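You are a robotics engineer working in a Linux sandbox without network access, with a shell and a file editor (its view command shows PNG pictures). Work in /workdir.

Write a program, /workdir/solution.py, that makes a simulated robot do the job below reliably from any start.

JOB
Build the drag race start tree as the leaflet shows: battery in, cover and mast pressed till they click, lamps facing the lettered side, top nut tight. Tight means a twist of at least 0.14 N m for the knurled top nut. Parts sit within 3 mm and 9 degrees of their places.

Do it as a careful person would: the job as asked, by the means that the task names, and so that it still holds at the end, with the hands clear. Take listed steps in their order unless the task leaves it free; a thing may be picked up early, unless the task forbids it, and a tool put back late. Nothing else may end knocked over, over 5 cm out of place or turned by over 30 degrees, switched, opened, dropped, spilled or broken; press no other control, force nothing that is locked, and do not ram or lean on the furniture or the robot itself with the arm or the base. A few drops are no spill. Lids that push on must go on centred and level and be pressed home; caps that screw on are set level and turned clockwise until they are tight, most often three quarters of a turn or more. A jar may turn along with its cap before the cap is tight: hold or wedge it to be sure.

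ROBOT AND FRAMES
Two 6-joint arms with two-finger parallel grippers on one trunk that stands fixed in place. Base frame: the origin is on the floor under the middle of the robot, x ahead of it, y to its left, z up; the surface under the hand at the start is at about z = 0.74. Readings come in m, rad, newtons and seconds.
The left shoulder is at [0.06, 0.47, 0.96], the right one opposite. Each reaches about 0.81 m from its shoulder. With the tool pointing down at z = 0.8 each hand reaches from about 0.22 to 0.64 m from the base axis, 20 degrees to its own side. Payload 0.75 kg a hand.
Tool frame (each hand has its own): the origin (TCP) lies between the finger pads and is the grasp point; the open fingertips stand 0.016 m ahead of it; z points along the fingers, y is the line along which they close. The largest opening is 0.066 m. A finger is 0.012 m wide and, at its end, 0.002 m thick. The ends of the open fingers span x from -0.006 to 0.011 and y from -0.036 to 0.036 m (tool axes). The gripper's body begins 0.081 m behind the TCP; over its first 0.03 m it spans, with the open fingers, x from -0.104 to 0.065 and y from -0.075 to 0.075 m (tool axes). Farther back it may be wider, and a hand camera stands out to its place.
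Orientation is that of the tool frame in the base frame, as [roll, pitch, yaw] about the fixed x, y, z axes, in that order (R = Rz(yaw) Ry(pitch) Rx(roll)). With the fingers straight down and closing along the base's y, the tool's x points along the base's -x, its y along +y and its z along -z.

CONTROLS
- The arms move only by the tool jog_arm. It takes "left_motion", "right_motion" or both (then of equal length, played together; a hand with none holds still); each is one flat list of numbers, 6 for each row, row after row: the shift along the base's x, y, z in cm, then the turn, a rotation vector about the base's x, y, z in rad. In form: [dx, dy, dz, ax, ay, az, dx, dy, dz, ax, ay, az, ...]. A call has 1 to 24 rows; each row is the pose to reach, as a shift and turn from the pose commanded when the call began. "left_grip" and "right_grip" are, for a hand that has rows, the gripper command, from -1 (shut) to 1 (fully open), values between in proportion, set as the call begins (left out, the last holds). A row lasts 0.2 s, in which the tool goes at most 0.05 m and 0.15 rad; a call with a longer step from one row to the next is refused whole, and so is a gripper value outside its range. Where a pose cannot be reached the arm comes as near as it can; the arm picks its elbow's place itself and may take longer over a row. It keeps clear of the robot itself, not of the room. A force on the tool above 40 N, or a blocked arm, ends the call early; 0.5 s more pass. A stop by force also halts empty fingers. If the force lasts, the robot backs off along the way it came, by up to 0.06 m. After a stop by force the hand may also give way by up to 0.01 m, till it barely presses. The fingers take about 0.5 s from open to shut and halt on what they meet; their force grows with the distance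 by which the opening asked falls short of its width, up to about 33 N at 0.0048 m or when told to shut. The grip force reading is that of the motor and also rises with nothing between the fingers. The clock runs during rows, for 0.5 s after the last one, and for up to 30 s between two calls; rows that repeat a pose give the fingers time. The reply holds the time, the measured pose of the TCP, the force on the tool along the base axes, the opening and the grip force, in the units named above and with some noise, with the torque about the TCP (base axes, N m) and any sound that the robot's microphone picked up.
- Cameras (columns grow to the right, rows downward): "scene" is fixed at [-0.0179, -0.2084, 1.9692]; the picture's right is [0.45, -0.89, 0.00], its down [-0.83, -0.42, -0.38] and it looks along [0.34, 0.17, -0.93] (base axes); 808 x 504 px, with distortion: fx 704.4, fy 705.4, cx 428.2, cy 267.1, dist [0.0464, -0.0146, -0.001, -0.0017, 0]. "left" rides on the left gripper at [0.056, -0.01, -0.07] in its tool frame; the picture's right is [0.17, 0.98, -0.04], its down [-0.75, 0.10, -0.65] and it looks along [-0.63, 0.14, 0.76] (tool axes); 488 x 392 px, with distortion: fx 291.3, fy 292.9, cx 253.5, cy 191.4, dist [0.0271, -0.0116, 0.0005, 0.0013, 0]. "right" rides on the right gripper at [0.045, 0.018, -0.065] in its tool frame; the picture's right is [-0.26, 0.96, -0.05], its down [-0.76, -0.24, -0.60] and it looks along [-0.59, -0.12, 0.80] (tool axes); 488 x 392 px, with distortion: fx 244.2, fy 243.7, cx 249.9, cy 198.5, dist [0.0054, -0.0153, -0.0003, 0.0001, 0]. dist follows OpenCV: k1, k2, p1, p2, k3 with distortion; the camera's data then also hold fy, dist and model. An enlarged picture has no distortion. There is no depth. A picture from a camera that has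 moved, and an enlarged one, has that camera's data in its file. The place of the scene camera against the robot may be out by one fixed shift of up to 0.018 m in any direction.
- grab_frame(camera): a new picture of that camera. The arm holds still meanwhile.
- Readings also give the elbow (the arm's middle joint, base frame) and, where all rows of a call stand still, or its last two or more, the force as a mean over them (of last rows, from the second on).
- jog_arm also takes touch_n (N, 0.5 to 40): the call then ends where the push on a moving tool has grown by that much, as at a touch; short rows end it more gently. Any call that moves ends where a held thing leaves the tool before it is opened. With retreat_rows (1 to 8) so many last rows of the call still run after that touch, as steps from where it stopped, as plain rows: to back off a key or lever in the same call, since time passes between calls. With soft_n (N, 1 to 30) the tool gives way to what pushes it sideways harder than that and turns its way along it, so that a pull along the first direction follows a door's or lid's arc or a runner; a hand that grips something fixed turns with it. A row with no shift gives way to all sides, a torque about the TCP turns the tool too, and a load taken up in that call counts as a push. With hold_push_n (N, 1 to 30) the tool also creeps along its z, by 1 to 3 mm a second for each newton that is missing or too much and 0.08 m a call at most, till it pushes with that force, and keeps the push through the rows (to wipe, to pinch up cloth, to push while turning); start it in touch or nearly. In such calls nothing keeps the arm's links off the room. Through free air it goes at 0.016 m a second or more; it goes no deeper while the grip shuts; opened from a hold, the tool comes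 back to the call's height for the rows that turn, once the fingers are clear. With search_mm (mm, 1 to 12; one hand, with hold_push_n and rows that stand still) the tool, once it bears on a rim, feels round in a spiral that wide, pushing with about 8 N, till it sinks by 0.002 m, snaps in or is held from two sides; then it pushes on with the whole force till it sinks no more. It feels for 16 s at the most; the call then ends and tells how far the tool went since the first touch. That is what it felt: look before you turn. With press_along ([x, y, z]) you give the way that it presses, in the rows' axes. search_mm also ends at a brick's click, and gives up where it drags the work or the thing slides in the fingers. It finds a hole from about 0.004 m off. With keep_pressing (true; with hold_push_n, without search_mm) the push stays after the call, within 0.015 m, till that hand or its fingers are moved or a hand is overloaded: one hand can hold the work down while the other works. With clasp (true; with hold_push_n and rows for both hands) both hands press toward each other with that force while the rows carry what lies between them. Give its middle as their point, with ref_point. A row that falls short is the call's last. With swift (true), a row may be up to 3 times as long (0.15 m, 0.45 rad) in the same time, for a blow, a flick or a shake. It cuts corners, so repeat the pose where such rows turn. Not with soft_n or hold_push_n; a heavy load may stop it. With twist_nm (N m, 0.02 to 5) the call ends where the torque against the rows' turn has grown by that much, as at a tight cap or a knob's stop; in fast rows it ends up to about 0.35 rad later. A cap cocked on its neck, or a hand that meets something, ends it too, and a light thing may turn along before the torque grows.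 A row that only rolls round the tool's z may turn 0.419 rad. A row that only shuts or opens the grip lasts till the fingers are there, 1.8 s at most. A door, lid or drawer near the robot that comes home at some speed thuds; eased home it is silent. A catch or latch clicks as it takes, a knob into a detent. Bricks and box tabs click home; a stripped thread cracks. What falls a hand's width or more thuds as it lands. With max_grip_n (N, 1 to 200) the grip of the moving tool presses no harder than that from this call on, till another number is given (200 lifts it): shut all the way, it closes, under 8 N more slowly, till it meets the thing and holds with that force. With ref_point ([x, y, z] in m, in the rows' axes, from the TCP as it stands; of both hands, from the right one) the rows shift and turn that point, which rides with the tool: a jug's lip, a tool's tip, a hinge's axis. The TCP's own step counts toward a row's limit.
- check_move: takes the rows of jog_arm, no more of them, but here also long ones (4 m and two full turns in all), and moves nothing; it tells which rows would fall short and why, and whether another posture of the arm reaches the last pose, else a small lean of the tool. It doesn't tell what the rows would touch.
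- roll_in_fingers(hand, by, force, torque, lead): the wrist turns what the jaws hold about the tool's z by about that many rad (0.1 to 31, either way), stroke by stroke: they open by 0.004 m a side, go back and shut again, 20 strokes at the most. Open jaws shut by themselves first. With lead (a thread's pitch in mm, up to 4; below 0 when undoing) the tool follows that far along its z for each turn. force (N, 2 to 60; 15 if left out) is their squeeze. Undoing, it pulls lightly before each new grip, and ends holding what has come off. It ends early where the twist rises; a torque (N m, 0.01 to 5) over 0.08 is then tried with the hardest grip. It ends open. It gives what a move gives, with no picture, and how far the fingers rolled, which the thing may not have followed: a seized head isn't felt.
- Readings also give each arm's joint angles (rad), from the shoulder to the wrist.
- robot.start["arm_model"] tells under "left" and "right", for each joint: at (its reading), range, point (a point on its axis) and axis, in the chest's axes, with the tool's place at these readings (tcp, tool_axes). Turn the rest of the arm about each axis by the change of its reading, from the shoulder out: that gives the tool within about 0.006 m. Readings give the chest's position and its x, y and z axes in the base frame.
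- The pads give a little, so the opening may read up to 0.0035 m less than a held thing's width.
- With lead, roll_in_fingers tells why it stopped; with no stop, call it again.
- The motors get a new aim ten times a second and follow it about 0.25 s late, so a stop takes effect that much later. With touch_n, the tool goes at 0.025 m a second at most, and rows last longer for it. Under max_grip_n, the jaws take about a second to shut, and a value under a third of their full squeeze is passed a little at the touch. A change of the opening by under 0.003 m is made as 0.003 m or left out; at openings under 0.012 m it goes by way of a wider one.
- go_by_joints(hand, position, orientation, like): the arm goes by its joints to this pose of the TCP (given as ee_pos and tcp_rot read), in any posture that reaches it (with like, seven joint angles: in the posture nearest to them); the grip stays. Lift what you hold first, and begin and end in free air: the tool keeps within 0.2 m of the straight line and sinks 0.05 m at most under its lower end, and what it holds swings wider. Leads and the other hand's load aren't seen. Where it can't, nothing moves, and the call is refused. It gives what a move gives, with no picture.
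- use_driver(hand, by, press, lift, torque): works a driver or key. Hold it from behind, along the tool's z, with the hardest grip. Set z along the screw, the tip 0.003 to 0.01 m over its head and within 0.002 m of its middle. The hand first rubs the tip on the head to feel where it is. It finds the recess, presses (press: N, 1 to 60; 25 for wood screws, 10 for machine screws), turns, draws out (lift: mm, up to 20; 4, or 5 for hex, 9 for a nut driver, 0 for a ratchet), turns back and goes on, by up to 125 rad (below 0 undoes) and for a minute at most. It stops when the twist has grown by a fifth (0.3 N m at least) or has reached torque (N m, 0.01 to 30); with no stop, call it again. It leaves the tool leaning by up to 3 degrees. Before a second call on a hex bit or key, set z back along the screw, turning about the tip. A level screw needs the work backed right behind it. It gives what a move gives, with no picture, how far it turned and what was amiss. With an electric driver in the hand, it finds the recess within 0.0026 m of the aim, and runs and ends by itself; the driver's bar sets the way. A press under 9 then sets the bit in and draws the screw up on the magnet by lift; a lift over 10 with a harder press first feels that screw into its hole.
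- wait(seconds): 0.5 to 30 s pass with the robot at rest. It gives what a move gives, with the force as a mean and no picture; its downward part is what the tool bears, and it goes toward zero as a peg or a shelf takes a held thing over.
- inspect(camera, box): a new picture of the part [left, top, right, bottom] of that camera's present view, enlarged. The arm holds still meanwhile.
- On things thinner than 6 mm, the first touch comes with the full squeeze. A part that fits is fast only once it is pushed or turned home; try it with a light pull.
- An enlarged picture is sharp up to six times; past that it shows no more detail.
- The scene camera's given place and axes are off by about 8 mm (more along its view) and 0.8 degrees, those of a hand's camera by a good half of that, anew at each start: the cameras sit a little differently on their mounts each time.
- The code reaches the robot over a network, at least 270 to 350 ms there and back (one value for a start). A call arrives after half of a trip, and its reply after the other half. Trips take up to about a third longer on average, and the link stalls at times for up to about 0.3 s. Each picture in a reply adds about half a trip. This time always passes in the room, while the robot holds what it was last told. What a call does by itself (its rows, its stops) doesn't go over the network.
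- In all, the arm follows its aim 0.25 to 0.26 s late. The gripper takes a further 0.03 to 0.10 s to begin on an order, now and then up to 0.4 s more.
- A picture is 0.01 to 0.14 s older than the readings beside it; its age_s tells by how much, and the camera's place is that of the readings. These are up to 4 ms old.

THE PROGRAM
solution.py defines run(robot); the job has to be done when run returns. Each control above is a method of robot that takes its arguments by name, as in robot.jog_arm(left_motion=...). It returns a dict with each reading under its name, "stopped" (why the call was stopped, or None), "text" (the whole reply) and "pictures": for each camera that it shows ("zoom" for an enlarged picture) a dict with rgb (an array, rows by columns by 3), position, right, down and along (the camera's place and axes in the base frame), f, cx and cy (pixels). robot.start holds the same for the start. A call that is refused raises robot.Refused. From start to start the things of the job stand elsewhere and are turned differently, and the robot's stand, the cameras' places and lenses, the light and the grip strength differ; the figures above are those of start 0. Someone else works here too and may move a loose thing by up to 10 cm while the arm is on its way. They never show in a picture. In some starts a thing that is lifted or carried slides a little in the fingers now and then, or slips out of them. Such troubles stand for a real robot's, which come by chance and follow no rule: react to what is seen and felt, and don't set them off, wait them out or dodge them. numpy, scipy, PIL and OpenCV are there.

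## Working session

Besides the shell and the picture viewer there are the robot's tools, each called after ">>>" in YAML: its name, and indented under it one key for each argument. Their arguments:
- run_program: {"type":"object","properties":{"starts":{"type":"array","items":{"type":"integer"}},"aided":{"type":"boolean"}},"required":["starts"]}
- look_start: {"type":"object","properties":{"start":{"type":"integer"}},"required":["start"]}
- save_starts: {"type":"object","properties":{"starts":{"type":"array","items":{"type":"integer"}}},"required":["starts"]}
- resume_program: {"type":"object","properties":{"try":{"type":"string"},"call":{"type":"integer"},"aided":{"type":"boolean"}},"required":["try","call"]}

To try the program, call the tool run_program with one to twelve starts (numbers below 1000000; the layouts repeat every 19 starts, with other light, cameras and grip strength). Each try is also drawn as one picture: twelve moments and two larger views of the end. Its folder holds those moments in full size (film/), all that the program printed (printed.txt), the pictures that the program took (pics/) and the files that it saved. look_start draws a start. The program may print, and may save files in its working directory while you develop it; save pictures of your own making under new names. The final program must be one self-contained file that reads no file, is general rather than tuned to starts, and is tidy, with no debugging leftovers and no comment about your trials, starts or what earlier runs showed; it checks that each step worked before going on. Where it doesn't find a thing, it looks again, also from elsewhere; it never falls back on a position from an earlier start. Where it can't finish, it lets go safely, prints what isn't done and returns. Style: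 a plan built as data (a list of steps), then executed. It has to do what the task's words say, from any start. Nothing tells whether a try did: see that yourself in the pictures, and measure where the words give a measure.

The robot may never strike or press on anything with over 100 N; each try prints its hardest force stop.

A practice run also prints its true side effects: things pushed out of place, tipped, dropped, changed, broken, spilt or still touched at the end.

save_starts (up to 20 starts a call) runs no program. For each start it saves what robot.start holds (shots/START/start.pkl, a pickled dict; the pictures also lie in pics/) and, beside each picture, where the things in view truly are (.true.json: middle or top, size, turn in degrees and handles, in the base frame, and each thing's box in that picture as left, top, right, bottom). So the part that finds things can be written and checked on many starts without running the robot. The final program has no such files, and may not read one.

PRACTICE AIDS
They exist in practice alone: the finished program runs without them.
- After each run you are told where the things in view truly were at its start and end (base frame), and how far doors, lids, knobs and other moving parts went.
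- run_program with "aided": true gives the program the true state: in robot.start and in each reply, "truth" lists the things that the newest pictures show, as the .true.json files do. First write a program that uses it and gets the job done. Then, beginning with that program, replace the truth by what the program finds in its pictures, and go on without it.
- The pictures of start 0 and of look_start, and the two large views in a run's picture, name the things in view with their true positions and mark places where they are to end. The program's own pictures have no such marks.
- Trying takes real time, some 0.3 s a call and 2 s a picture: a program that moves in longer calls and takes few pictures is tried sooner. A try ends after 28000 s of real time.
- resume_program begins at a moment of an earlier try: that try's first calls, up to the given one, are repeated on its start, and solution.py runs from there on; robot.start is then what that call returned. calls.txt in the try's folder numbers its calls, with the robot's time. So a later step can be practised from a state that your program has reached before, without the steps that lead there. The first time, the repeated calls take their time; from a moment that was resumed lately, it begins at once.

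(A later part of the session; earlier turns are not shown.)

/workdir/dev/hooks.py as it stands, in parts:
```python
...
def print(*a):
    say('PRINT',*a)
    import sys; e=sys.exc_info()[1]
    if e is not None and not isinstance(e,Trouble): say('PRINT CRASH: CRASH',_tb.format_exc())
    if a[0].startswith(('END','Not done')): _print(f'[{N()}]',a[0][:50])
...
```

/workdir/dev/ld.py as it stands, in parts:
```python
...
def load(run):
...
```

>>> run_program:
  starts: [206,218,219,221,223,226,230,236,237,238]

```text
start 206: the program ran to its end; ended at 529 s after 161 calls; force stops 0; side effects: none; picture: runs/029_start206/film.png
truly, at the start (base frame, m): start tree base middle [0.415, -0.2, 0.757], turned -6.0 degrees; block battery middle [0.322, -0.063, 0.747], turned 79.0 degrees; red lamp pod middle [0.27, -0.259, 0.749], turned 132.0 degrees; green lamp pod middle [0.31, 0.142, 0.749], turned -126.0 degrees; amber lamp pod middle [0.291, 0.043, 0.749], turned 128.0 degrees; amber lamp pod middle [0.431, -0.368, 0.749], turned 109.0 degrees; amber lamp pod middle [0.383, -0.06, 0.749], turned -88.0 degrees; white lamp pod middle [0.444, -0.064, 0.749], turned -37.0 degrees; battery cover middle [0.387, 0.039, 0.75], turned 110.0 degrees; square mast middle [0.425, -0.28, 0.82], turned -97.0 degrees; knurled top nut middle [0.354, -0.263, 0.748], turned 46.0 degrees; start tree leaflet middle [0.631, -0.134, 0.87], turned -99.0 degrees; boxed car middle [0.352, -0.538, 0.78], turned -115.0 degrees; flat teal box left front ear middle [0.264, -0.585, 0.739], turned to -0.0 degrees (shut 90.0, open 0.0); flat teal box left side middle [0.356, -0.596, 0.739], turned to 0.0 degrees (shut 90.0, open 0.0)
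truly, at the end (base frame, m): start tree base middle [0.415, -0.2, 0.757], turned -6.0 degrees; block battery middle [0.321, -0.064, 0.747], turned 76.0 degrees; red lamp pod middle [0.27, -0.259, 0.749], turned 132.0 degrees; green lamp pod middle [0.31, 0.142, 0.749], turned -126.0 degrees; amber lamp pod middle [0.291, 0.043, 0.749], turned 128.0 degrees; amber lamp pod middle [0.431, -0.368, 0.749], turned 109.0 degrees; amber lamp pod middle [0.383, -0.06, 0.749], turned -88.0 degrees; white lamp pod middle [0.444, -0.064, 0.749], turned -37.0 degrees; battery cover middle [0.387, 0.039, 0.75], turned 110.0 degrees; square mast middle [0.425, -0.28, 0.82], turned -97.0 degrees; knurled top nut middle [0.354, -0.263, 0.748], turned 46.0 degrees; flat teal box right front ear middle [0.24, -0.779, 0.739], turned to -0.0 degrees (shut 90.0, open 0.0); flat teal box inner wall middle [0.205, -0.676, 0.739], turned to 0.0 degrees (shut 90.0, open 0.0); flat teal box wall top middle [0.229, -0.679, 0.739], turned to -0.0 degrees (shut 90.0, open 0.0); flat teal box front wall middle [0.254, -0.682, 0.739], turned to -0.0 degrees (shut 90.0, open 0.0); boxed car middle [0.309, -0.891, 0.751], turned -7.0 degrees
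truly, parts that move: flat teal box left front ear turns from 90 (shut) to 0 (open) degrees: -0 at the start, -0 to -0 on the way, -0 at the end; flat teal box left side turns from 90 (shut) to 0 (open) degrees: 0 at the start, 0 to 0 on the way, 0 at the end; flat teal box front wall turns from 90 (shut) to 0 (open) degrees: -0 at the start, -0 to -0 on the way, -0 at the end; flat teal box right front ear turns from 90 (shut) to 0 (open) degrees: -0 at the start, -0 to -0 on the way, -0 at the end; flat teal box inner wall turns from 90 (shut) to 0 (open) degrees: 0 at the start, 0 to 0 on the way, 0 at the end; flat teal box wall top turns from 90 (shut) to 0 (open) degrees: -0 at the start, -0 to -0 on the way, -0 at the end; flat teal box left back ear turns from 90 (shut) to 0 (open) degrees: 0 at the start, 0 to 0 on the way, 0 at the end; flat teal box left lid wing turns from 90 (shut) to 0 (open) degrees: 0 at the start, 0 to 0 on the way, 0 at the end
[155] Not done: lay the battery in its bay; press the co
[161] END real 672 s cpu 143 s

start 218: the program ran to its end; ended at 2409 s after 997 calls; force stops 0; side effects: none; picture: runs/029_start218/film.png
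truly, at the start (base frame, m): start tree base middle [0.548, 0.263, 0.769], turned -24.0 degrees; block battery middle [0.496, 0.136, 0.759], turned 127.0 degrees; red lamp pod middle [0.426, -0.15, 0.76], turned 20.0 degrees; green lamp pod middle [0.422, 0.285, 0.76], turned 179.0 degrees; amber lamp pod middle [0.45, 0.068, 0.76], turned 89.0 degrees; amber lamp pod middle [0.393, 0.064, 0.76], turned -109.0 degrees; amber lamp pod middle [0.414, 0.352, 0.76], turned -65.0 degrees; white lamp pod middle [0.327, 0.132, 0.76], turned -64.0 degrees; battery cover middle [0.493, -0.027, 0.761], turned 68.0 degrees; square mast middle [0.499, -0.077, 0.833], turned -98.0 degrees; knurled top nut middle [0.519, 0.055, 0.76], turned 125.0 degrees; boxed car middle [0.483, -0.247, 0.791], turned 101.0 degrees
truly, at the end (base frame, m): start tree base middle [0.403, 0.063, 0.769], turned -23.0 degrees; block battery middle [0.439, 0.048, 0.777], turned -23.0 degrees; red lamp pod middle [0.374, 0.071, 0.798], turned -23.0 degrees; green lamp pod middle [0.375, 0.071, 0.819], turned -22.0 degrees; amber lamp pod middle [0.375, 0.071, 0.881], turned -23.0 degrees; amber lamp pod middle [0.375, 0.071, 0.86], turned -22.0 degrees; amber lamp pod middle [0.375, 0.071, 0.839], turned -22.0 degrees; white lamp pod middle [0.375, 0.071, 0.901], turned -23.0 degrees; battery cover middle [0.439, 0.048, 0.779], turned 157.0 degrees; square mast middle [0.376, 0.074, 0.846], turned -113.0 degrees; knurled top nut middle [0.376, 0.074, 0.923], turned 39.0 degrees; boxed car middle [0.389, -0.748, 0.763], turned -36.0 degrees; flat teal box right front ear middle [0.308, -0.574, 0.75], turned to -0.0 degrees (shut 90.0, open 0.0); flat teal box right side middle [0.4, -0.587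, 0.75], turned to 0.0 degrees (shut 90.0, open 0.0); flat teal box inner wall middle [0.275, -0.471, 0.75], turned to 0.0 degrees (shut 90.0, open 0.0); flat teal box wall top middle [0.299, -0.474, 0.75], turned to -0.0 degrees (shut 90.0, open 0.0)
truly, parts that move: flat teal box left back ear turns from 90 (shut) to 0 (open) degrees: 0 at the start, 0 to 0 on the way, 0 at the end; flat teal box left side turns from 90 (shut) to 0 (open) degrees: 0 at the start, 0 to 0 on the way, 0 at the end; flat teal box left lid wing turns from 90 (shut) to 0 (open) degrees: 0 at the start, 0 to 0 on the way, 0 at the end; flat teal box left front ear turns from 90 (shut) to 0 (open) degrees: -0 at the start, -0 to -0 on the way, -0 at the end; flat teal box right side turns from 90 (shut) to 0 (open) degrees: 0 at the start, 0 to 0 on the way, 0 at the end; flat teal box right front ear turns from 90 (shut) to 0 (open) degrees: -0 at the start, -0 to -0 on the way, -0 at the end; flat teal box right back ear turns from 90 (shut) to 0 (open) degrees: 0 at the start, 0 to 0 on the way, 0 at the end; flat teal box front wall turns from 90 (shut) to 0 (open) degrees: -0 at the start, -0 to -0 on the way, -0 at the end
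[997] END real 2748 s cpu 232 s

start 219: the program ran to its end; ended at 2088 s after 842 calls; force stops 0; side effects: none; picture: runs/029_start219/film.png
truly, at the start (base frame, m): start tree base middle [0.5, 0.0, 0.764], turned 6.0 degrees; block battery middle [0.455, 0.189, 0.753], turned -50.0 degrees; red lamp pod middle [0.534, 0.152, 0.755], turned 87.0 degrees; green lamp pod middle [0.568, -0.117, 0.755], turned -51.0 degrees; amber lamp pod middle [0.348, 0.1, 0.755], turned -87.0 degrees; amber lamp pod middle [0.4, -0.172, 0.755], turned 108.0 degrees; amber lamp pod middle [0.373, 0.19, 0.755], turned -166.0 degrees; white lamp pod middle [0.468, -0.111, 0.755], turned 17.0 degrees; battery cover middle [0.375, -0.084, 0.756], turned -90.0 degrees; square mast middle [0.56, -0.207, 0.832], turned -88.0 degrees; knurled top nut middle [0.431, -0.296, 0.755], turned -101.0 degrees
truly, at the end (base frame, m): start tree base middle [0.426, -0.076, 0.764], turned 6.0 degrees; block battery middle [0.467, -0.073, 0.773], turned 6.0 degrees; red lamp pod middle [0.396, -0.084, 0.794], turned 6.0 degrees; green lamp pod middle [0.395, -0.083, 0.816], turned 7.0 degrees; amber lamp pod middle [0.396, -0.084, 0.838], turned 7.0 degrees; amber lamp pod middle [0.396, -0.084, 0.881], turned 6.0 degrees; amber lamp pod middle [0.395, -0.084, 0.86], turned 6.0 degrees; white lamp pod middle [0.396, -0.084, 0.903], turned 6.0 degrees; battery cover middle [0.467, -0.072, 0.775], turned -174.0 degrees; square mast middle [0.395, -0.08, 0.845], turned 6.0 degrees; knurled top nut middle [0.395, -0.08, 0.925], turned -69.0 degrees; flat teal box inner wall middle [0.408, -0.634, 0.744], turned to 0.0 degrees (shut 90.0, open 0.0)
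truly, parts that move: flat teal box left front ear turns from 90 (shut) to 0 (open) degrees: -0 at the start, -0 to -0 on the way, -0 at the end; flat teal box inner wall turns from 90 (shut) to 0 (open) degrees: 0 at the start, 0 to 0 on the way, 0 at the end; flat teal box wall top turns from 90 (shut) to 0 (open) degrees: -0 at the start, -0 to -0 on the way, -0 at the end; flat teal box front wall turns from 90 (shut) to 0 (open) degrees: -0 at the start, -0 to -0 on the way, -0 at the end; flat teal box left side turns from 90 (shut) to 0 (open) degrees: 0 at the start, 0 to 0 on the way, 0 at the end; flat teal box left back ear turns from 90 (shut) to 0 (open) degrees: 0 at the start, 0 to 0 on the way, 0 at the end; flat teal box right side turns from 90 (shut) to 0 (open) degrees: 0 at the start, 0 to 0 on the way, 0 at the end
[842] END real 2329 s cpu 158 s

start 221: the program ran to its end; ended at 1432 s after 593 calls; force stops 0; side effects: none; picture: runs/029_start221/film.png
truly, at the start (base frame, m): start tree base middle [0.321, -0.367, 0.762], turned -18.0 degrees; block battery middle [0.317, -0.113, 0.752], turned -126.0 degrees; red lamp pod middle [0.38, -0.022, 0.754], turned 177.0 degrees; green lamp pod middle [0.52, -0.205, 0.754], turned 77.0 degrees; amber lamp pod middle [0.305, -0.25, 0.754], turned -124.0 degrees; amber lamp pod middle [0.413, -0.246, 0.754], turned -119.0 degrees; amber lamp pod middle [0.49, -0.073, 0.754], turned -152.0 degrees; white lamp pod middle [0.368, 0.099, 0.754], turned 68.0 degrees; battery cover middle [0.399, -0.098, 0.755], turned 41.0 degrees; square mast middle [0.44, -0.332, 0.83], turned -102.0 degrees; knurled top nut middle [0.431, 0.058, 0.753], turned 152.0 degrees;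 boxed car middle [0.326, -0.549, 0.756], turned 19.0 degrees; flat teal box left front ear middle [0.253, -0.622, 0.743], turned to -0.0 degrees (shut 90.0, open 0.0); flat teal box left side middle [0.344, -0.641, 0.743], turned to 0.0 degrees (shut 90.0, open 0.0); flat teal box left back ear middle [0.432, -0.66, 0.743], turned to 0.0 degrees (shut 90.0, open 0.0); start tree leaflet middle [0.654, -0.219, 0.874], turned -103.0 degrees
truly, at the end (base frame, m): start tree base middle [0.321, -0.367, 0.762], turned -18.0 degrees; block battery middle [0.361, -0.379, 0.77], turned -18.0 degrees; red lamp pod middle [0.29, -0.361, 0.793], turned -18.0 degrees; green lamp pod middle [0.29, -0.361, 0.815], turned -18.0 degrees; amber lamp pod middle [0.29, -0.361, 0.88], turned -17.0 degrees; amber lamp pod middle [0.29, -0.361, 0.836], turned -18.0 degrees; amber lamp pod middle [0.29, -0.361, 0.858], turned -17.0 degrees; white lamp pod middle [0.29, -0.361, 0.902], turned -18.0 degrees; battery cover middle [0.36, -0.38, 0.773], turned -18.0 degrees; knurled top nut middle [0.291, -0.358, 0.924], turned -14.0 degrees; flat teal box inner wall middle [0.187, -0.708, 0.743], turned to 0.0 degrees (shut 90.0, open 0.0); flat teal box right front ear middle [0.213, -0.814, 0.743], turned to -0.0 degrees (shut 90.0, open 0.0); flat teal box wall top middle [0.211, -0.713, 0.743], turned to -0.0 degrees (shut 90.0, open 0.0); flat teal box front wall middle [0.235, -0.718, 0.743], turned to -0.0 degrees (shut 90.0, open 0.0); flat teal box right side middle [0.304, -0.833, 0.743], turned to 0.0 degrees (shut 90.0, open 0.0); flat teal box left front ear middle [0.253, -0.622, 0.743], turned to -0.0 degrees (shut 90.0, open 0.0)
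truly, parts that move: flat teal box left front ear turns from 90 (shut) to 0 (open) degrees: -0 at the start, -0 to -0 on the way, -0 at the end; flat teal box left side turns from 90 (shut) to 0 (open) degrees: 0 at the start, 0 to 0 on the way, 0 at the end; flat teal box left back ear turns from 90 (shut) to 0 (open) degrees: 0 at the start, 0 to 0 on the way, 0 at the end; flat teal box inner wall turns from 90 (shut) to 0 (open) degrees: 0 at the start, 0 to 0 on the way, 0 at the end; flat teal box wall top turns from 90 (shut) to 0 (open) degrees: -0 at the start, -0 to -0 on the way, -0 at the end; flat teal box front wall turns from 90 (shut) to 0 (open) degrees: -0 at the start, -0 to -0 on the way, -0 at the end; flat teal box right side turns from 90 (shut) to 0 (open) degrees: 0 at the start, 0 to 0 on the way, 0 at the end; flat teal box right front ear turns from 90 (shut) to 0 (open) degrees: -0 at the start, -0 to -0 on the way, -0 at the end
[593] END real 1946 s cpu 135 s

start 223: the program ran to its end; ended at 1866 s after 720 calls; force stops 0; side effects: none; picture: runs/029_start223/film.png
truly, at the start (base frame, m): start tree base middle [0.454, -0.115, 0.757], turned -97.0 degrees; block battery middle [0.318, -0.12, 0.747], turned 86.0 degrees; red lamp pod middle [0.442, 0.083, 0.749], turned 54.0 degrees; green lamp pod middle [0.467, 0.191, 0.749], turned -70.0 degrees; amber lamp pod middle [0.349, 0.11, 0.749], turned 47.0 degrees; amber lamp pod middle [0.549, 0.127, 0.749], turned -108.0 degrees; amber lamp pod middle [0.472, 0.024, 0.749], turned -39.0 degrees; white lamp pod middle [0.446, -0.286, 0.749], turned -148.0 degrees; battery cover middle [0.368, -0.018, 0.749], turned -135.0 degrees; square mast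 middle [0.442, -0.223, 0.82], turned -102.0 degrees; knurled top nut middle [0.326, -0.271, 0.748], turned 25.0 degrees; boxed car middle [0.295, -0.407, 0.779], turned -84.0 degrees; start tree leaflet middle [0.664, -0.061, 0.87], turned -102.0 degrees; flat teal box left side middle [0.344, -0.531, 0.738], turned to 0.0 degrees (shut 90.0, open 0.0); flat teal box left front ear middle [0.253, -0.512, 0.738], turned to -0.0 degrees (shut 90.0, open 0.0); flat teal box left back ear middle [0.432, -0.551, 0.738], turned to 0.0 degrees (shut 90.0, open 0.0)
truly, at the end (base frame, m): start tree base middle [0.408, -0.103, 0.757], turned -97.0 degrees; block battery middle [0.401, -0.141, 0.765], turned -97.0 degrees; red lamp pod middle [0.408, -0.074, 0.785], turned -95.0 degrees; green lamp pod middle [0.408, -0.074, 0.805], turned -98.0 degrees; amber lamp pod middle [0.408, -0.073, 0.866], turned -97.0 degrees; amber lamp pod middle [0.408, -0.074, 0.846], turned -97.0 degrees; amber lamp pod middle [0.408, -0.073, 0.826], turned -97.0 degrees; white lamp pod middle [0.408, -0.073, 0.886], turned -97.0 degrees; battery cover middle [0.403, -0.141, 0.767], turned 83.0 degrees; square mast middle [0.411, -0.074, 0.832], turned -97.0 degrees; knurled top nut middle [0.411, -0.074, 0.907], turned -119.0 degrees; flat teal box right front ear middle [0.212, -0.703, 0.738], turned to -0.0 degrees (shut 90.0, open 0.0); boxed car middle [0.27, -0.82, 0.75], turned -12.0 degrees; flat teal box inner wall middle [0.186, -0.597, 0.738], turned to 0.0 degrees (shut 90.0, open 0.0); flat teal box right side middle [0.302, -0.723, 0.738], turned to 0.0 degrees (shut 90.0, open 0.0); flat teal box wall top middle [0.21, -0.603, 0.738], turned to -0.0 degrees (shut 90.0,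 open 0.0)
truly, parts that move: flat teal box left side turns from 90 (shut) to 0 (open) degrees: 0 at the start, 0 to 0 on the way, 0 at the end; flat teal box left front ear turns from 90 (shut) to 0 (open) degrees: -0 at the start, -0 to -0 on the way, -0 at the end; flat teal box left back ear turns from 90 (shut) to 0 (open) degrees: 0 at the start, 0 to 0 on the way, 0 at the end; flat teal box back wall turns from 90 (shut) to 0 (open) degrees: -0 at the start, -0 to -0 on the way, -0 at the end; flat teal box right side turns from 90 (shut) to 0 (open) degrees: 0 at the start, 0 to 0 on the way, 0 at the end; flat teal box right front ear turns from 90 (shut) to 0 (open) degrees: -0 at the start, -0 to -0 on the way, -0 at the end; flat teal box inner wall turns from 90 (shut) to 0 (open) degrees: 0 at the start, 0 to 0 on the way, 0 at the end; flat teal box wall top turns from 90 (shut) to 0 (open) degrees: -0 at the start, -0 to -0 on the way, -0 at the end
[720] END real 2234 s cpu 185 s

start 226: the program ran to its end; ended at 2145 s after 843 calls; force stops 0; side effects: none; picture: runs/029_start226/film.png
truly, at the start (base frame, m): start tree base middle [0.468, 0.02, 0.76], turned -116.0 degrees; block battery middle [0.384, 0.078, 0.749], turned -131.0 degrees; red lamp pod middle [0.353, 0.175, 0.751], turned -72.0 degrees; green lamp pod middle [0.284, -0.194, 0.751], turned -51.0 degrees; amber lamp pod middle [0.31, -0.032, 0.751], turned -100.0 degrees; amber lamp pod middle [0.401, -0.128, 0.751], turned -20.0 degrees; amber lamp pod middle [0.518, 0.169, 0.751], turned -100.0 degrees; white lamp pod middle [0.411, -0.076, 0.751], turned 166.0 degrees; battery cover middle [0.416, -0.291, 0.752], turned 134.0 degrees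; square mast middle [0.423, -0.205, 0.828], turned -102.0 degrees; knurled top nut middle [0.323, -0.14, 0.75], turned -89.0 degrees; start tree leaflet middle [0.648, -0.08, 0.871], turned -102.0 degrees; boxed car middle [0.33, -0.442, 0.758], turned -25.0 degrees
truly, at the end (base frame, m): start tree base middle [0.309, -0.07, 0.76], turned -115.0 degrees; block battery middle [0.289, -0.108, 0.769], turned -115.0 degrees; red lamp pod middle [0.319, -0.04, 0.79], turned -115.0 degrees; green lamp pod middle [0.319, -0.04, 0.812], turned -115.0 degrees; amber lamp pod middle [0.319, -0.04, 0.834], turned -114.0 degrees; amber lamp pod middle [0.319, -0.041, 0.878], turned -114.0 degrees; amber lamp pod middle [0.319, -0.04, 0.856], turned -114.0 degrees; white lamp pod middle [0.319, -0.041, 0.9], turned -115.0 degrees; battery cover middle [0.291, -0.108, 0.771], turned 65.0 degrees; knurled top nut middle [0.322, -0.042, 0.922], turned -78.0 degrees; boxed car middle [0.206, -0.852, 0.752], turned -50.0 degrees; flat teal box left side middle [0.326, -0.514, 0.74], turned to 0.0 degrees (shut 90.0, open 0.0)
truly, parts that move: flat teal box back wall turns from 90 (shut) to 0 (open) degrees: -0 at the start, -0 to -0 on the way, -0 at the end; flat teal box left back ear turns from 90 (shut) to 0 (open) degrees: 0 at the start, 0 to 0 on the way, 0 at the end; flat teal box lid turns from 90 (shut) to 0 (open) degrees: -0 at the start, -0 to -0 on the way, -0 at the end; flat teal box left lid wing turns from 90 (shut) to 0 (open) degrees: 0 at the start, 0 to 0 on the way, 0 at the end; flat teal box left side turns from 90 (shut) to 0 (open) degrees: 0 at the start, 0 to 0 on the way, 0 at the end; flat teal box right side turns from 90 (shut) to 0 (open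) degrees: 0 at the start, 0 to 0 on the way, 0 at the end; flat teal box front wall turns from 90 (shut) to 0 (open) degrees: -0 at the start, -0 to -0 on the way, -0 at the end; flat teal box left front ear turns from 90 (shut) to 0 (open) degrees: -0 at the start, -0 to -0 on the way, -0 at the end
[843] END real 2477 s cpu 228 s

start 230: the program ran to its end; ended at 1587 s after 654 calls; force stops 0; side effects: none; picture: runs/029_start230/film.png
truly, at the start (base frame, m): start tree base middle [0.496, -0.014, 0.766], turned -106.0 degrees; block battery middle [0.442, 0.161, 0.757], turned 45.0 degrees; red lamp pod middle [0.509, 0.097, 0.758], turned -93.0 degrees; green lamp pod middle [0.462, 0.217, 0.758], turned -43.0 degrees; amber lamp pod middle [0.353, 0.047, 0.758], turned 79.0 degrees; amber lamp pod middle [0.327, -0.049, 0.758], turned 54.0 degrees; amber lamp pod middle [0.275, -0.232, 0.758], turned 152.0 degrees; white lamp pod middle [0.438, 0.087, 0.758], turned 175.0 degrees; battery cover middle [0.411, 0.008, 0.759], turned 43.0 degrees; square mast middle [0.442, -0.176, 0.827], turned -100.0 degrees; knurled top nut middle [0.355, 0.173, 0.758], turned 115.0 degrees; boxed car middle [0.372, -0.364, 0.794], turned 72.0 degrees; start tree leaflet middle [0.66, -0.025, 0.88], turned -101.0 degrees
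truly, at the end (base frame, m): start tree base middle [0.301, -0.043, 0.766], turned -107.0 degrees; block battery middle [0.289, -0.079, 0.775], turned -107.0 degrees; red lamp pod middle [0.306, -0.016, 0.793], turned -107.0 degrees; green lamp pod middle [0.306, -0.016, 0.813], turned -107.0 degrees; amber lamp pod middle [0.306, -0.016, 0.852], turned -108.0 degrees; amber lamp pod middle [0.306, -0.016, 0.832], turned -107.0 degrees; amber lamp pod middle [0.305, -0.016, 0.871], turned -107.0 degrees; white lamp pod middle [0.306, -0.016, 0.89], turned -107.0 degrees; battery cover middle [0.29, -0.079, 0.776], turned -107.0 degrees; knurled top nut middle [0.309, -0.017, 0.91], turned -61.0 degrees; boxed car middle [0.29, -0.779, 0.76], turned -10.0 degrees; flat teal box right side middle [0.319, -0.68, 0.749], turned to 0.0 degrees (shut 90.0, open 0.0); flat teal box middle [0.337, -0.584, 0.749], turned -100.0 degrees
truly, parts that move: flat teal box back wall turns from 90 (shut) to 0 (open) degrees: -0 at the start, -0 to -0 on the way, -0 at the end; flat teal box left back ear turns from 90 (shut) to 0 (open) degrees: 0 at the start, 0 to 0 on the way, 0 at the end; flat teal box lid turns from 90 (shut) to 0 (open) degrees: -0 at the start, -0 to -0 on the way, -0 at the end; flat teal box right back ear turns from 90 (shut) to 0 (open) degrees: 0 at the start, 0 to 0 on the way, 0 at the end; flat teal box inner wall turns from 90 (shut) to 0 (open) degrees: 0 at the start, 0 to 0 on the way, 0 at the end; flat teal box wall top turns from 90 (shut) to 0 (open) degrees: -0 at the start, -0 to -0 on the way, -0 at the end; flat teal box front wall turns from 90 (shut) to 0 (open) degrees: -0 at the start, -0 to -0 on the way, -0 at the end; flat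 teal box right side turns from 90 (shut) to 0 (open) degrees: 0 at the start, 0 to 0 on the way, 0 at the end
[654] END real 1989 s cpu 147 s

start 236: the program ran to its end; ended at 1944 s after 775 calls; force stops 0; side effects: none; picture: runs/029_start236/film.png
truly, at the start (base frame, m): start tree base middle [0.485, -0.008, 0.766], turned -98.0 degrees; block battery middle [0.398, -0.145, 0.756], turned 6.0 degrees; red lamp pod middle [0.389, 0.053, 0.758], turned 68.0 degrees; green lamp pod middle [0.369, 0.233, 0.758], turned 90.0 degrees; amber lamp pod middle [0.518, -0.168, 0.758], turned 173.0 degrees; amber lamp pod middle [0.468, 0.197, 0.758], turned -151.0 degrees; amber lamp pod middle [0.366, -0.032, 0.758], turned 10.0 degrees; white lamp pod middle [0.497, 0.12, 0.758], turned 97.0 degrees; battery cover middle [0.585, 0.106, 0.759], turned -20.0 degrees; square mast middle [0.46, -0.206, 0.829], turned -102.0 degrees; knurled top nut middle [0.371, 0.141, 0.757], turned 61.0 degrees; boxed car middle [0.307, -0.4, 0.765], turned -42.0 degrees; start tree leaflet middle [0.685, -0.081, 0.879], turned -102.0 degrees; flat teal box left front ear middle [0.271, -0.494, 0.748], turned to -0.0 degrees (shut 90.0, open 0.0)
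truly, at the end (base frame, m): start tree base middle [0.343, -0.055, 0.766], turned -98.0 degrees; red lamp pod middle [0.343, -0.026, 0.794], turned -98.0 degrees; green lamp pod middle [0.343, -0.026, 0.815], turned -98.0 degrees; amber lamp pod middle [0.343, -0.026, 0.855], turned -97.0 degrees; amber lamp pod middle [0.343, -0.026, 0.835], turned -97.0 degrees; amber lamp pod middle [0.343, -0.026, 0.875], turned -98.0 degrees; white lamp pod middle [0.343, -0.026, 0.896], turned -98.0 degrees; battery cover middle [0.338, -0.093, 0.776], turned -98.0 degrees; knurled top nut middle [0.347, -0.026, 0.916], turned -134.0 degrees; flat teal box right front ear middle [0.229, -0.685, 0.748], turned to -0.0 degrees (shut 90.0, open 0.0); boxed car middle [0.287, -0.803, 0.759], turned -12.0 degrees; flat teal box right side middle [0.319, -0.705, 0.748], turned to 0.0 degrees (shut 90.0, open 0.0); flat teal box inner wall middle [0.204, -0.579, 0.748], turned to 0.0 degrees (shut 90.0, open 0.0); flat teal box wall top middle [0.227, -0.585, 0.748], turned to -0.0 degrees (shut 90.0, open 0.0); flat teal box front wall middle [0.252, -0.59, 0.748], turned to -0.0 degrees (shut 90.0, open 0.0); flat teal box middle [0.34, -0.61, 0.748], turned -102.0 degrees
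truly, parts that move: flat teal box left front ear turns from 90 (shut) to 0 (open) degrees: -0 at the start, -0 to -0 on the way, -0 at the end; flat teal box back wall turns from 90 (shut) to 0 (open) degrees: -0 at the start, -0 to -0 on the way, -0 at the end; flat teal box left back ear turns from 90 (shut) to 0 (open) degrees: 0 at the start, 0 to 0 on the way, 0 at the end; flat teal box left side turns from 90 (shut) to 0 (open) degrees: 0 at the start, 0 to 0 on the way, 0 at the end; flat teal box lid turns from 90 (shut) to 0 (open) degrees: -0 at the start, -0 to -0 on the way, -0 at the end; flat teal box inner wall turns from 90 (shut) to 0 (open) degrees: 0 at the start, 0 to 0 on the way, 0 at the end; flat teal box wall top turns from 90 (shut) to 0 (open) degrees: -0 at the start, -0 to -0 on the way, -0 at the end; flat teal box front wall turns from 90 (shut) to 0 (open) degrees: -0 at the start, -0 to -0 on the way, -0 at the end
[775] END real 2359 s cpu 175 s

start 237: the program ran to its end; ended at 2050 s after 811 calls; force stops 0; side effects: none; picture: runs/029_start237/film.png
truly, at the start (base frame, m): start tree base middle [0.548, 0.263, 0.769], turned -24.0 degrees; block battery middle [0.496, 0.136, 0.759], turned 127.0 degrees; red lamp pod middle [0.426, -0.15, 0.76], turned 20.0 degrees; green lamp pod middle [0.422, 0.285, 0.76], turned 179.0 degrees; amber lamp pod middle [0.45, 0.068, 0.76], turned 89.0 degrees; amber lamp pod middle [0.393, 0.064, 0.76], turned -109.0 degrees; amber lamp pod middle [0.414, 0.352, 0.76], turned -65.0 degrees; white lamp pod middle [0.327, 0.132, 0.76], turned -64.0 degrees; battery cover middle [0.493, -0.027, 0.761], turned 68.0 degrees; square mast middle [0.499, -0.077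, 0.833], turned -98.0 degrees; knurled top nut middle [0.519, 0.055, 0.76], turned 125.0 degrees; boxed car middle [0.483, -0.247, 0.791], turned 101.0 degrees; start tree leaflet middle [0.714, 0.065, 0.881], turned -98.0 degrees; flat teal box left front ear middle [0.335, -0.38, 0.75], turned to -0.0 degrees (shut 90.0, open 0.0); flat teal box left side middle [0.427, -0.392, 0.75], turned to 0.0 degrees (shut 90.0, open 0.0)
truly, at the end (base frame, m): start tree base middle [0.417, 0.104, 0.769], turned -25.0 degrees; block battery middle [0.453, 0.087, 0.778], turned -25.0 degrees; red lamp pod middle [0.389, 0.114, 0.798], turned -24.0 degrees; green lamp pod middle [0.389, 0.114, 0.819], turned -24.0 degrees; amber lamp pod middle [0.389, 0.114, 0.881], turned -25.0 degrees; amber lamp pod middle [0.389, 0.114, 0.86], turned -25.0 degrees; amber lamp pod middle [0.388, 0.114, 0.839], turned -25.0 degrees; white lamp pod middle [0.389, 0.113, 0.901], turned -24.0 degrees; battery cover middle [0.453, 0.088, 0.779], turned 155.0 degrees; knurled top nut middle [0.39, 0.117, 0.923], turned 70.0 degrees; boxed car middle [0.389, -0.748, 0.763], turned -36.0 degrees; flat teal box inner wall middle [0.275, -0.471, 0.75], turned to 0.0 degrees (shut 90.0, open 0.0)
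truly, parts that move: flat teal box left front ear turns from 90 (shut) to 0 (open) degrees: -0 at the start, -0 to -0 on the way, -0 at the end; flat teal box left side turns from 90 (shut) to 0 (open) degrees: 0 at the start, 0 to 0 on the way, 0 at the end; flat teal box left back ear turns from 90 (shut) to 0 (open) degrees: 0 at the start, 0 to 0 on the way, 0 at the end; flat teal box left lid wing turns from 90 (shut) to 0 (open) degrees: 0 at the start, 0 to 0 on the way, 0 at the end; flat teal box back wall turns from 90 (shut) to 0 (open) degrees: -0 at the start, -0 to -0 on the way, -0 at the end; flat teal box front wall turns from 90 (shut) to 0 (open) degrees: -0 at the start, -0 to -0 on the way, -0 at the end; flat teal box wall top turns from 90 (shut) to 0 (open) degrees: -0 at the start, -0 to -0 on the way, -0 at the end; flat teal box inner wall turns from 90 (shut) to 0 (open) degrees: 0 at the start, 0 to 0 on the way, 0 at the end
[811] END real 2435 s cpu 187 s

start 238: the program ran to its end; ended at 2002 s after 817 calls; force stops 0; side effects: none; picture: runs/029_start238/film.png
truly, at the start (base frame, m): start tree base middle [0.5, 0.0, 0.764], turned 6.0 degrees; block battery middle [0.455, 0.189, 0.753], turned -50.0 degrees; red lamp pod middle [0.534, 0.152, 0.755], turned 87.0 degrees; green lamp pod middle [0.568, -0.117, 0.755], turned -51.0 degrees; amber lamp pod middle [0.348, 0.1, 0.755], turned -87.0 degrees; amber lamp pod middle [0.4, -0.172, 0.755], turned 108.0 degrees; amber lamp pod middle [0.373, 0.19, 0.755], turned -166.0 degrees; white lamp pod middle [0.468, -0.111, 0.755], turned 17.0 degrees; battery cover middle [0.375, -0.084, 0.756], turned -90.0 degrees; square mast middle [0.56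, -0.207, 0.832], turned -88.0 degrees; knurled top nut middle [0.431, -0.296, 0.755], turned -101.0 degrees; boxed car middle [0.469, -0.444, 0.761], turned 39.0 degrees
truly, at the end (base frame, m): start tree base middle [0.43, -0.149, 0.764], turned 6.0 degrees; block battery middle [0.471, -0.145, 0.772], turned 6.0 degrees; red lamp pod middle [0.399, -0.155, 0.794], turned 8.0 degrees; green lamp pod middle [0.399, -0.155, 0.816], turned 5.0 degrees; amber lamp pod middle [0.399, -0.155, 0.86], turned 6.0 degrees; amber lamp pod middle [0.399, -0.155, 0.881], turned 6.0 degrees; amber lamp pod middle [0.4, -0.155, 0.838], turned 5.0 degrees; white lamp pod middle [0.4, -0.156, 0.903], turned 6.0 degrees; battery cover middle [0.471, -0.144, 0.775], turned 6.0 degrees; knurled top nut middle [0.399, -0.152, 0.925], turned -70.0 degrees
truly, parts that move: flat teal box inner wall turns from 90 (shut) to 0 (open) degrees: 0 at the start, 0 to 0 on the way, 0 at the end; flat teal box wall top turns from 90 (shut) to 0 (open) degrees: -0 at the start, -0 to -0 on the way, -0 at the end; flat teal box front wall turns from 90 (shut) to 0 (open) degrees: -0 at the start, -0 to -0 on the way, -0 at the end; flat teal box left front ear turns from 90 (shut) to 0 (open) degrees: -0 at the start, -0 to -0 on the way, -0 at the end; flat teal box left side turns from 90 (shut) to 0 (open) degrees: 0 at the start, 0 to 0 on the way, 0 at the end; flat teal box left back ear turns from 90 (shut) to 0 (open) degrees: 0 at the start, 0 to 0 on the way, 0 at the end; flat teal box left lid wing turns from 90 (shut) to 0 (open) degrees: 0 at the start, 0 to 0 on the way, 0 at the end
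[817] END real 2346 s cpu 169 s
```

```bash
cd /workdir && dev/sm 029; grep -c '^ok' tmp/t35_moved.txt; grep -v '^ok' tmp/t35_moved.txt; dev/tq 029_start206 0 125 | grep -v learn | head -70
```

```text
--- 206  
 1 [49] the battery is not to be seen where it was
 1 [64] the battery lies otherwise than it seemed
 1 [78] the base is not to be seen where it was
 1 [101] the battery lies otherwise than it seemed
 1 [112] the right arm was stopped: stopped in row 10 (right hand): the held thing left the tool
 1 [128] the battery lies otherwise than it seemed
 1 [139] the right arm was stopped: stopped in row 4 (right hand): the held thing left the tool
 1 [155] the battery is not to be seen where it was
--- 218 [990] TWIST 0.24 5.0 i 0.90/110 [-0.3 -0.1 0.2 -0. 0.2 -0.1]
 1 [76] the left arm was stopped: stopped in row 10 (left hand): the held thing left the tool
 1 [146] the left arm was stopped: stopped in row 5 (left hand): the held thing left the tool
 1 [443] the mast has slid in the fingers
--- 219 [834] TWIST 0.34 5.0 i 0.90/134 [-0.2 -0. 1.1 -0.1 -0.3 -0.2]
--- 221 [586] TWIST 0.22 5.0 i 0.85/124 [0.4 0.1 0.2 0.6 0.6 0.2]
--- 223 [713] TWIST 0.25 5.0 i 0.92/131 [ 0.3 0.3 0.5 -0.3 -0.1 -0.2]
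 1 [381] the amber pod lies otherwise than it seemed
--- 226 [835] TWIST 0.20 5.0 i 0.92/104 [ 0.1 -0.1 -0. 0. -1. -0. ]
 1 [196] something keeps the fingers from the white pod
 1 [201] the white pod lies otherwise than it seemed
 1 [213] something keeps the fingers from the white pod
--- 230 [646] TWIST 0.22 5.0 i 0.92/132 [-0. -0.2 0.4 -0.1 0.2 0.1]
--- 236 [767] TWIST 0.23 5.0 i 0.96/132 [-0.1 -0.5 0.4 0.4 0.2 0. ]
 1 [447] the white pod lies otherwise than it seemed
--- 237 [804] TWIST 0.24 5.0 i 0.96/134 [ 0.2 -0.1 0.6 -0.5 -0.3 0.2]
 1 [158] no way was found to move the nut
--- 238 [809] TWIST 0.28 5.0 i 0.90/132 [ 1. -0.7 1.2 0.1 0.5 -0.2]
 1 [178] the battery is not to be seen where it was
57
[0] ===== find the parts t=0
[10] cand red pod 0.94/322 0.85/313 0.73/268
[10] cand red pod 0.94/322 0.81/342 0.85/313 0.91/268 0.66/334
[10] cand base 0.76/459
[10] cand cover 0.94/331
[10] cand mast holder 0.71/106
[10] cand battery 0.84/217
[10] cand nut 0.71/59
[10] find: missing ['amber pod'] scale 0.962
[16] mount left 0.98/232 [8.1 1.9 -6.3 0.1 -0. 0.1]
[17] cand amber pod 
[17] find: missing ['amber pod'] scale 0.962
[19] cand amber pod 
[19] find: missing ['amber pod'] scale 0.962
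[22] cand amber pod 
[22] find: missing ['amber pod'] scale 0.962
[31] mount right 0.98/232 [3.7 4.1 -6.3 -0.1 -0.2 -0.4]
[32] cand amber pod 
[32] find: missing ['amber pod'] scale 0.962
[34] cand amber pod 
[34] find: missing ['amber pod'] scale 0.962
[37] cand amber pod 
[37] find: missing ['amber pod'] scale 0.962
[37] SEARCH
[45] cand amber pod 0.83/236
[45] find: missing [] scale 0.962
[45] find: missing [] scale 0.962
[45] ===== bring the base within reach t=164
[45] SEARCH
[45] ===== lay the battery in its bay t=164
[45] SEARCH
[45] PICK battery right w26 tilt0 cost1.4
[49] refit battery False 0.12/236 0.49/211 0.51/211 None
[49] PRINT lay the battery in its bay: the battery is not to be seen where it was
[52] SEARCH
[60] cand battery 0.83/217
[60] find: missing [] scale 0.962
[60] find: missing [] scale 0.962
[60] PICK battery right w26 tilt0 cost1.5
[64] refit battery True 0.20/236 0.54/211 0.56/212 [20.1 -26.1 -0.5 0.4 0.1 0.2]
[64] PRINT lay the battery in its bay: the battery lies otherwise than it seemed
[67] SEARCH
[67] PICK battery right w26 tilt0 cost1.4
[69] refit battery True 0.81/213 [-0.3 -3.6 0. -0. -0. -0.1]
[72] home_in 2 calls [-0.1 -0.3 -0.3 -0.3 0.1 0.]
[74] gripped w 24.4 23.7
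[78] held battery 0.88/405 0.87/405 [1.3 -0. -1.9 0.2 0.9 -0.]
[78] refit base False 0.38/534 0.38/534 None
[78] PRINT lay the battery in its bay: the base is not to be seen where it was
[80] SETDOWN battery [0. 0. 0. 0. 0. 0.]
[82] held battery 0.87/202 0.87/202 [-0.2 -0.1 0.2 0.1 -0.2 -0.]
[84] home_in 1 calls [1.7 0.2 0.1 -0.3 0.2 -0.]
[89] refit battery True 0.82/236 [2.7 0. 0. 0. -0. -0.8]
[89] SEARCH
[97] cand base 0.78/459
[97] cand battery 0.84/217
[97] find: missing [] scale 0.962
[97] find: missing [] scale 0.962
[97] PICK battery right w26 tilt0 cost1.5
[101] refit battery True 0.17/236 0.53/210 0.53/209 [20. -26.4 -0.6 -0.9 0.6 0.9]
[101] PRINT lay the battery in its bay: the battery lies otherwise than it seemed
[104] SEARCH
[104] PICK battery right w26 tilt0 cost1.5
[106] refit battery True 0.78/217 [-0.4 -3.7 0. 0. -0. -0.6]
[109] home_in 2 calls [0.5 -0.3 -0.5 0. -0.1 -0.1]
[111] gripped w 24.4 24.3
[112] PRINT lay the battery in its bay: the right arm was stopped: stopped in row 10 (right hand): the held thing left the tool
[116] SEARCH
[124] cand battery 0.83/217
[124] find: missing [] scale 0.962
```

```bash
cd /workdir && dev/tq 029_start206 0 125 | grep -e learn -e mount; ls runs/029_start206 | grep dbg | head -30; python3 - <<'E'
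import pickle,numpy as np
s=pickle.load(open('/workdir/runs/029_start206/start.pkl','rb'))
for k,p in s['pictures'].items(): print(k,{a:np.round(b,3) for a,b in p.items() if a in('position','along','f')}, p['rgb'].shape)
E
```

```text
[16] mount left 0.98/232 [8.1 1.9 -6.3 0.1 -0. 0.1]
[17] learn [-8.6 -0.1 22.1 -3.7 -1. 0.6] unc 28.0
[19] learn [0. 0.4 -2.6 0.2 0.1 -0.1] unc 3.9
[22] learn [-0.3 -0.1 -3.5 0.1 0.5 -0.] unc 3.8
[31] mount right 0.98/232 [3.7 4.1 -6.3 -0.1 -0.2 -0.4]
[32] learn [-8.8 -14.9 8.1 8.3 1.5 -1.3] unc 27.5
[34] learn [-0.2 -9.9 13. -4.8 -0.7 -0.5] unc 3.6
[37] learn [-1.1 -3.2 -18.8 -5.9 -0.8 -0.5] unc 5.6
[49] learn [-1.2 -4.1 1. 0.4 -0.2 0.1] unc 4.1
[64] learn [-0.4 0.1 -0.1 -0. -0. 0.1] unc 1.0
[69] learn [0.7 0.5 0.5 0. 0. 0.] unc 1.1
[77] learn [-6.4 2.2 -1.5 -0.2 0.3 -0.] unc 2.1
[82] learn [2.2 4.8 0.4 0.2 0.1 0.] unc 0.7
[89] learn [0.5 -0.9 -0.8 -0.1 0. -0.1] unc 0.7
[101] learn [-1. 0.4 -0.2 0.1 -0. 0.1] unc 0.7
[106] learn [1.1 -0.2 0.3 -0. 0.1 -0.1] unc 0.7
dbg_0010_find.jpg
dbg_0017_find.jpg
dbg_0019_find.jpg
dbg_0022_find.jpg
dbg_0032_find.jpg
dbg_0034_find.jpg
dbg_0037_find.jpg
dbg_0045_find.jpg
dbg_0049_refit_battery.jpg
dbg_0060_find.jpg
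dbg_0064_refit_battery.jpg
dbg_0069_refit_battery.jpg
dbg_0078_held.jpg
dbg_0078_refit_base.jpg
dbg_0082_held.jpg
dbg_0089_refit_battery.jpg
dbg_0097_find.jpg
dbg_0101_refit_battery.jpg
dbg_0106_refit_battery.jpg
dbg_0124_find.jpg
dbg_0128_refit_battery.jpg
dbg_0133_refit_battery.jpg
dbg_0151_find.jpg
dbg_0155_refit_battery.jpg
scene {'position': array([0.17 , 0.654, 1.058]), 'along': array([ 0.24 , -0.934, -0.265]), 'f': np.float64(704.4)} (504, 808, 3)
right {'position': array([ 0.275, -0.284,  1.107]), 'along': array([ 0.63 , -0.126, -0.766]), 'f': np.float64(236.1)} (392, 488, 3)
left {'position': array([0.302, 0.018, 1.018]), 'along': array([ 0.624,  0.145, -0.768]), 'f': np.float64(267.5)} (392, 488, 3)
```

```bash
cd /workdir && cat src/b_view.py | sed -n 55,187p
```

```text
def grid_lines(view, low=-np.inf, high=np.inf):
    """Rays to points on thin bright lines in a rectangle of the table, the lines' normals, and their angular width."""
    above = view.eye[2]
    sigma = float(np.clip(0.35 * MM * view.f / above, 0.9, 2.5))
    grey = cv2.GaussianBlur(np.log(view.rgb.astype(np.float32).mean(2) + 12), (0, 0), sigma)
    gx, gy, xx, yy, xy = (cv2.Sobel(grey, -1, a, b, scale=(a + b) / 8)
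                          for a, b in ((1, 0), (0, 1), (2, 0), (0, 2), (1, 1)))
    bend = np.maximum(np.hypot((xx - yy) / 2, xy) - (xx + yy) / 2, 1e-6)
    across = 0.5 * np.arctan2(cv2.GaussianBlur(-2 * xy * bend, (0, 0), 1.3 * sigma),
                              cv2.GaussianBlur((yy - xx) * bend, (0, 0), 1.3 * sigma))
    nx, ny = np.cos(across), np.sin(across)
    off = (gx * nx + gy * ny) / bend
    span = cv2.morphologyEx(grey, cv2.MORPH_GRADIENT, np.ones((2 * int(2.5 * sigma) + 1,) * 2, np.uint8))
    on = (np.abs(off) < 0.55) & (bend * sigma ** 2 > 0.005) & (span < 0.35) & (grey > np.log(55))
    on[:4] = on[-4:] = False
    on[:, :4] = on[:, -4:] = False
    normals = np.c_[nx[on], ny[on]]
    rays = view.rays(np.argwhere(on)[:, ::-1] + normals * off[on][:, None])
    sink, places = rays @ view.pose[2, :3], on_floor(view.pose, rays)
    keep = np.flatnonzero((sink < -0.2) & (view.f * GRID * sink ** 2 / above / norm(rays) > 3.5 * sigma)
                          & ((places > low) & (places < high)).all(1))
    keep = np.sort(keep[np.argsort(bend[on][keep])[len(keep) // 3:]])
    return rays[keep], normals[keep], np.full(len(keep), sigma / view.f)


def line_misfit(axes, rays, normals):
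    """Sine of the angle between each line and either direction of the grid."""
    return np.array([(unit(axes[k, :2] - rays[:, :2] * axes[k, 2]) * normals).sum(1) for k in (0, 1)])


def on_floor(pose, rays):
    rays = rays @ pose[:3, :3].T
    return pose[:2, 3] - rays[:, :2] / rays[:, 2:] * pose[2, 3]


def grid_pose(lines, guess):
    """A camera's pose over the grid, in the cell nearest to the guess; None if no grid is seen."""
    rays, normals, widths = (part[::max(1, len(part) // 6000)] for part in lines)
    if len(rays) < 200:
        return None
    axes = guess[:3, :3]
    for slack in (0.25, 0.2, 0.15, 0.1, 0.1, 0.07, 0.07, 0.05, 0.05, 0.05):
        both = line_misfit(axes, rays, normals)
        pick = np.abs(both).argmin(0), np.arange(len(rays))
        miss = both[pick]
        slope = np.stack([line_misfit(turn(e) @ axes, rays, normals)[pick] - miss for e in 1e-4 * np.eye(3)], 1) / 1e-4
        weight = 1 / (1 + (miss / slack) ** 2) ** 2
        axes = turn(-1.3 * np.linalg.solve(slope.T * weight @ slope + 0.3 * np.eye(3), slope.T @ (weight * miss))) @ axes
    keep = np.abs(miss) < 0.2
    if keep.sum() < 150:
        return None
    rays, normals, widths, family = rays[keep], normals[keep], widths[keep], 1 - pick[0][keep]
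    pick = np.arange(len(rays)), family

    # Height and phase come from the densest patch; the fit then grows outward from it.
    height = guess[2, 3]
    flat = on_floor(frame(axes, UP), rays)
    radius = max(0.035 / height, 0.07)
    seeds = flat[::max(1, len(flat) // 150)]
    heights = height + np.linspace(-1, 1, 121) * min(0.03 + 0.03 * height, 0.3 * height)
    best, most = None, 0
    for _ in range(4):
        if not len(seeds) or most > 0.6 * len(rays):
            break
        close = norm(seeds[:, None] - flat[None, ::3]) < radius
        middle = seeds[np.minimum(close @ family[::3], close @ (1 - family[::3])).argmax()]
        seeds = seeds[norm(seeds - middle) > 1.5 * radius]
        away = norm(flat - middle) / radius
        waves = np.array([np.exp(2j * np.pi / GRID * np.outer(heights, (flat - middle)[(away < 1) & (family == k), k]))
                          .sum(1) for k in (0, 1)])
        top = np.abs(waves).sum(0).argmax()
        pose = frame(axes, np.r_[-np.angle(waves[:, top]) / (2 * np.pi) * GRID - middle * heights[top], heights[top]])
        for reach, slack in ((1, 1.5), (1.3, 1.5), (1.7, 1.5), (2.2, 1), (3, 1), (4.5, 1), (7, 0.7), (30, 0.5), (30, 0.5)):
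            at = on_floor(pose, rays)[pick]
            line = np.abs(on_floor(pose, rays + np.c_[normals, 0 * widths] * widths[:, None])[pick] - at) + 1e-9
            miss = wrap(at, GRID) / line
            slope = np.stack([on_floor(nudged(pose, e), rays)[pick] - at for e in 1e-5 * np.eye(6)], 1)
            slope /= 1e-5 * line[:, None]
            weight = (away < reach) / (1 + (miss / slack) ** 2) ** 2
            firmness = slope.T * weight @ slope + np.diag([1e4] * 3 + [3e3] * 3)
            pose = nudged(pose, -np.linalg.solve(firmness, slope.T @ (weight * miss)))
        agree = [np.cos(2 * np.pi * at[family == k] / GRID).sum() for k in (0, 1)]
        if min(agree) > 60 and sum(agree) > max(most, 0.15 * len(rays)):
            pose[:2, 3] = guess[:2, 3] + wrap(pose[:2, 3] - guess[:2, 3], GRID)
            best, most = pose, sum(agree)
    return best


def grid_heading(lines, pose):
    """The direction, within a quarter turn, in which the grid's lines run as seen from this pose."""
    rays, normals, _ = lines
    run = on_floor(pose, rays + np.c_[normals[:, ::-1] * (1e-4, -1e-4), 0 * rays[:, 0]]) - on_floor(pose, rays)
    angles = 4 * np.arctan2(run[:, 1], run[:, 0])
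    tried = np.linspace(-np.pi, np.pi, 180)
    return tried[np.argmax([np.exp(12 * np.cos(angles - angle)).sum() for angle in tried])] / 4


def overhead(views, low, high, density=2.0):
    """Views from one place merged into one that looks straight down on a rectangle of the table."""
    eye, scale = views[0].eye, density / MM
    size = np.round((np.array(high) - low) * scale).astype(int)
    merged = View({"rgb": np.zeros((*size, 3)), "f": eye[2] * scale, "position": eye,
                   "cx": (high[1] - eye[1]) * scale + 0.5, "cy": (high[0] - eye[0]) * scale + 0.5,
                   "right": (0, -1, 0), "down": (-1, 0, 0), "along": (0, 0, -1)})
    for view in views:
        warp = merged.lens @ merged.pose[:3, :3].T @ view.pose[:3, :3] @ np.linalg.inv(view.lens)
        inner = np.pad(np.ones(view.size[::-1] - 4, np.uint8), 2)
        inside = cv2.warpPerspective(inner, warp, size[::-1], flags=cv2.INTER_NEAREST) > 0
        ahead = np.linalg.inv(warp)[2]
        inside &= ahead[0] * np.arange(size[1]) + ahead[1] * np.arange(size[0])[:, None] + ahead[2] > 0
        old, new = merged.rgb[inside], cv2.warpPerspective(view.rgb, warp, size[::-1])[inside]
        shared = np.flatnonzero(old[:, 1] > 0)[::50]
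        exposure = np.median(old[shared] / (new[shared] + 0.5), 0) if len(shared) else 1.0
        merged.rgb[inside] = np.minimum(new * np.float32(exposure), 255)
    return merged


def bare_mat(view, low, high):
    """The grid's crossings that an overhead view shows uncovered."""
    xs, ys = (np.arange(np.ceil(a / GRID) + 1, np.floor(b / GRID)) * GRID for a, b in zip(low, high))
    nodes = np.stack([*np.meshgrid(xs, ys, indexing="ij"), np.zeros((len(xs), len(ys)))], -1)
    grey = np.log(view.rgb.astype(np.float32).mean(2) + 12)
    lines = []
    for along, across in ((np.eye(3)[0], np.eye(3)[1]), (np.eye(3)[1], np.eye(3)[0])):
        for side in (-1, 1):
            left, middle, right = (np.mean([sample(grey, view.project(nodes + (side * t * along + k * across) * MM))
                                            for t in np.arange(1.5, 6, 0.5)], 0) for k in (-1.5, 0, 1.5))
            lines.append(middle - np.maximum(left, right))
    weakest = np.min(lines, 0)
    bare = (weakest > 0.3 * np.sort(weakest, None)[-min(200, weakest.size // 8)]).astype(np.uint8)
    return nodes[cv2.morphologyEx(bare, cv2.MORPH_OPEN, np.ones((3, 3), np.uint8), borderValue=0) > 0]
```

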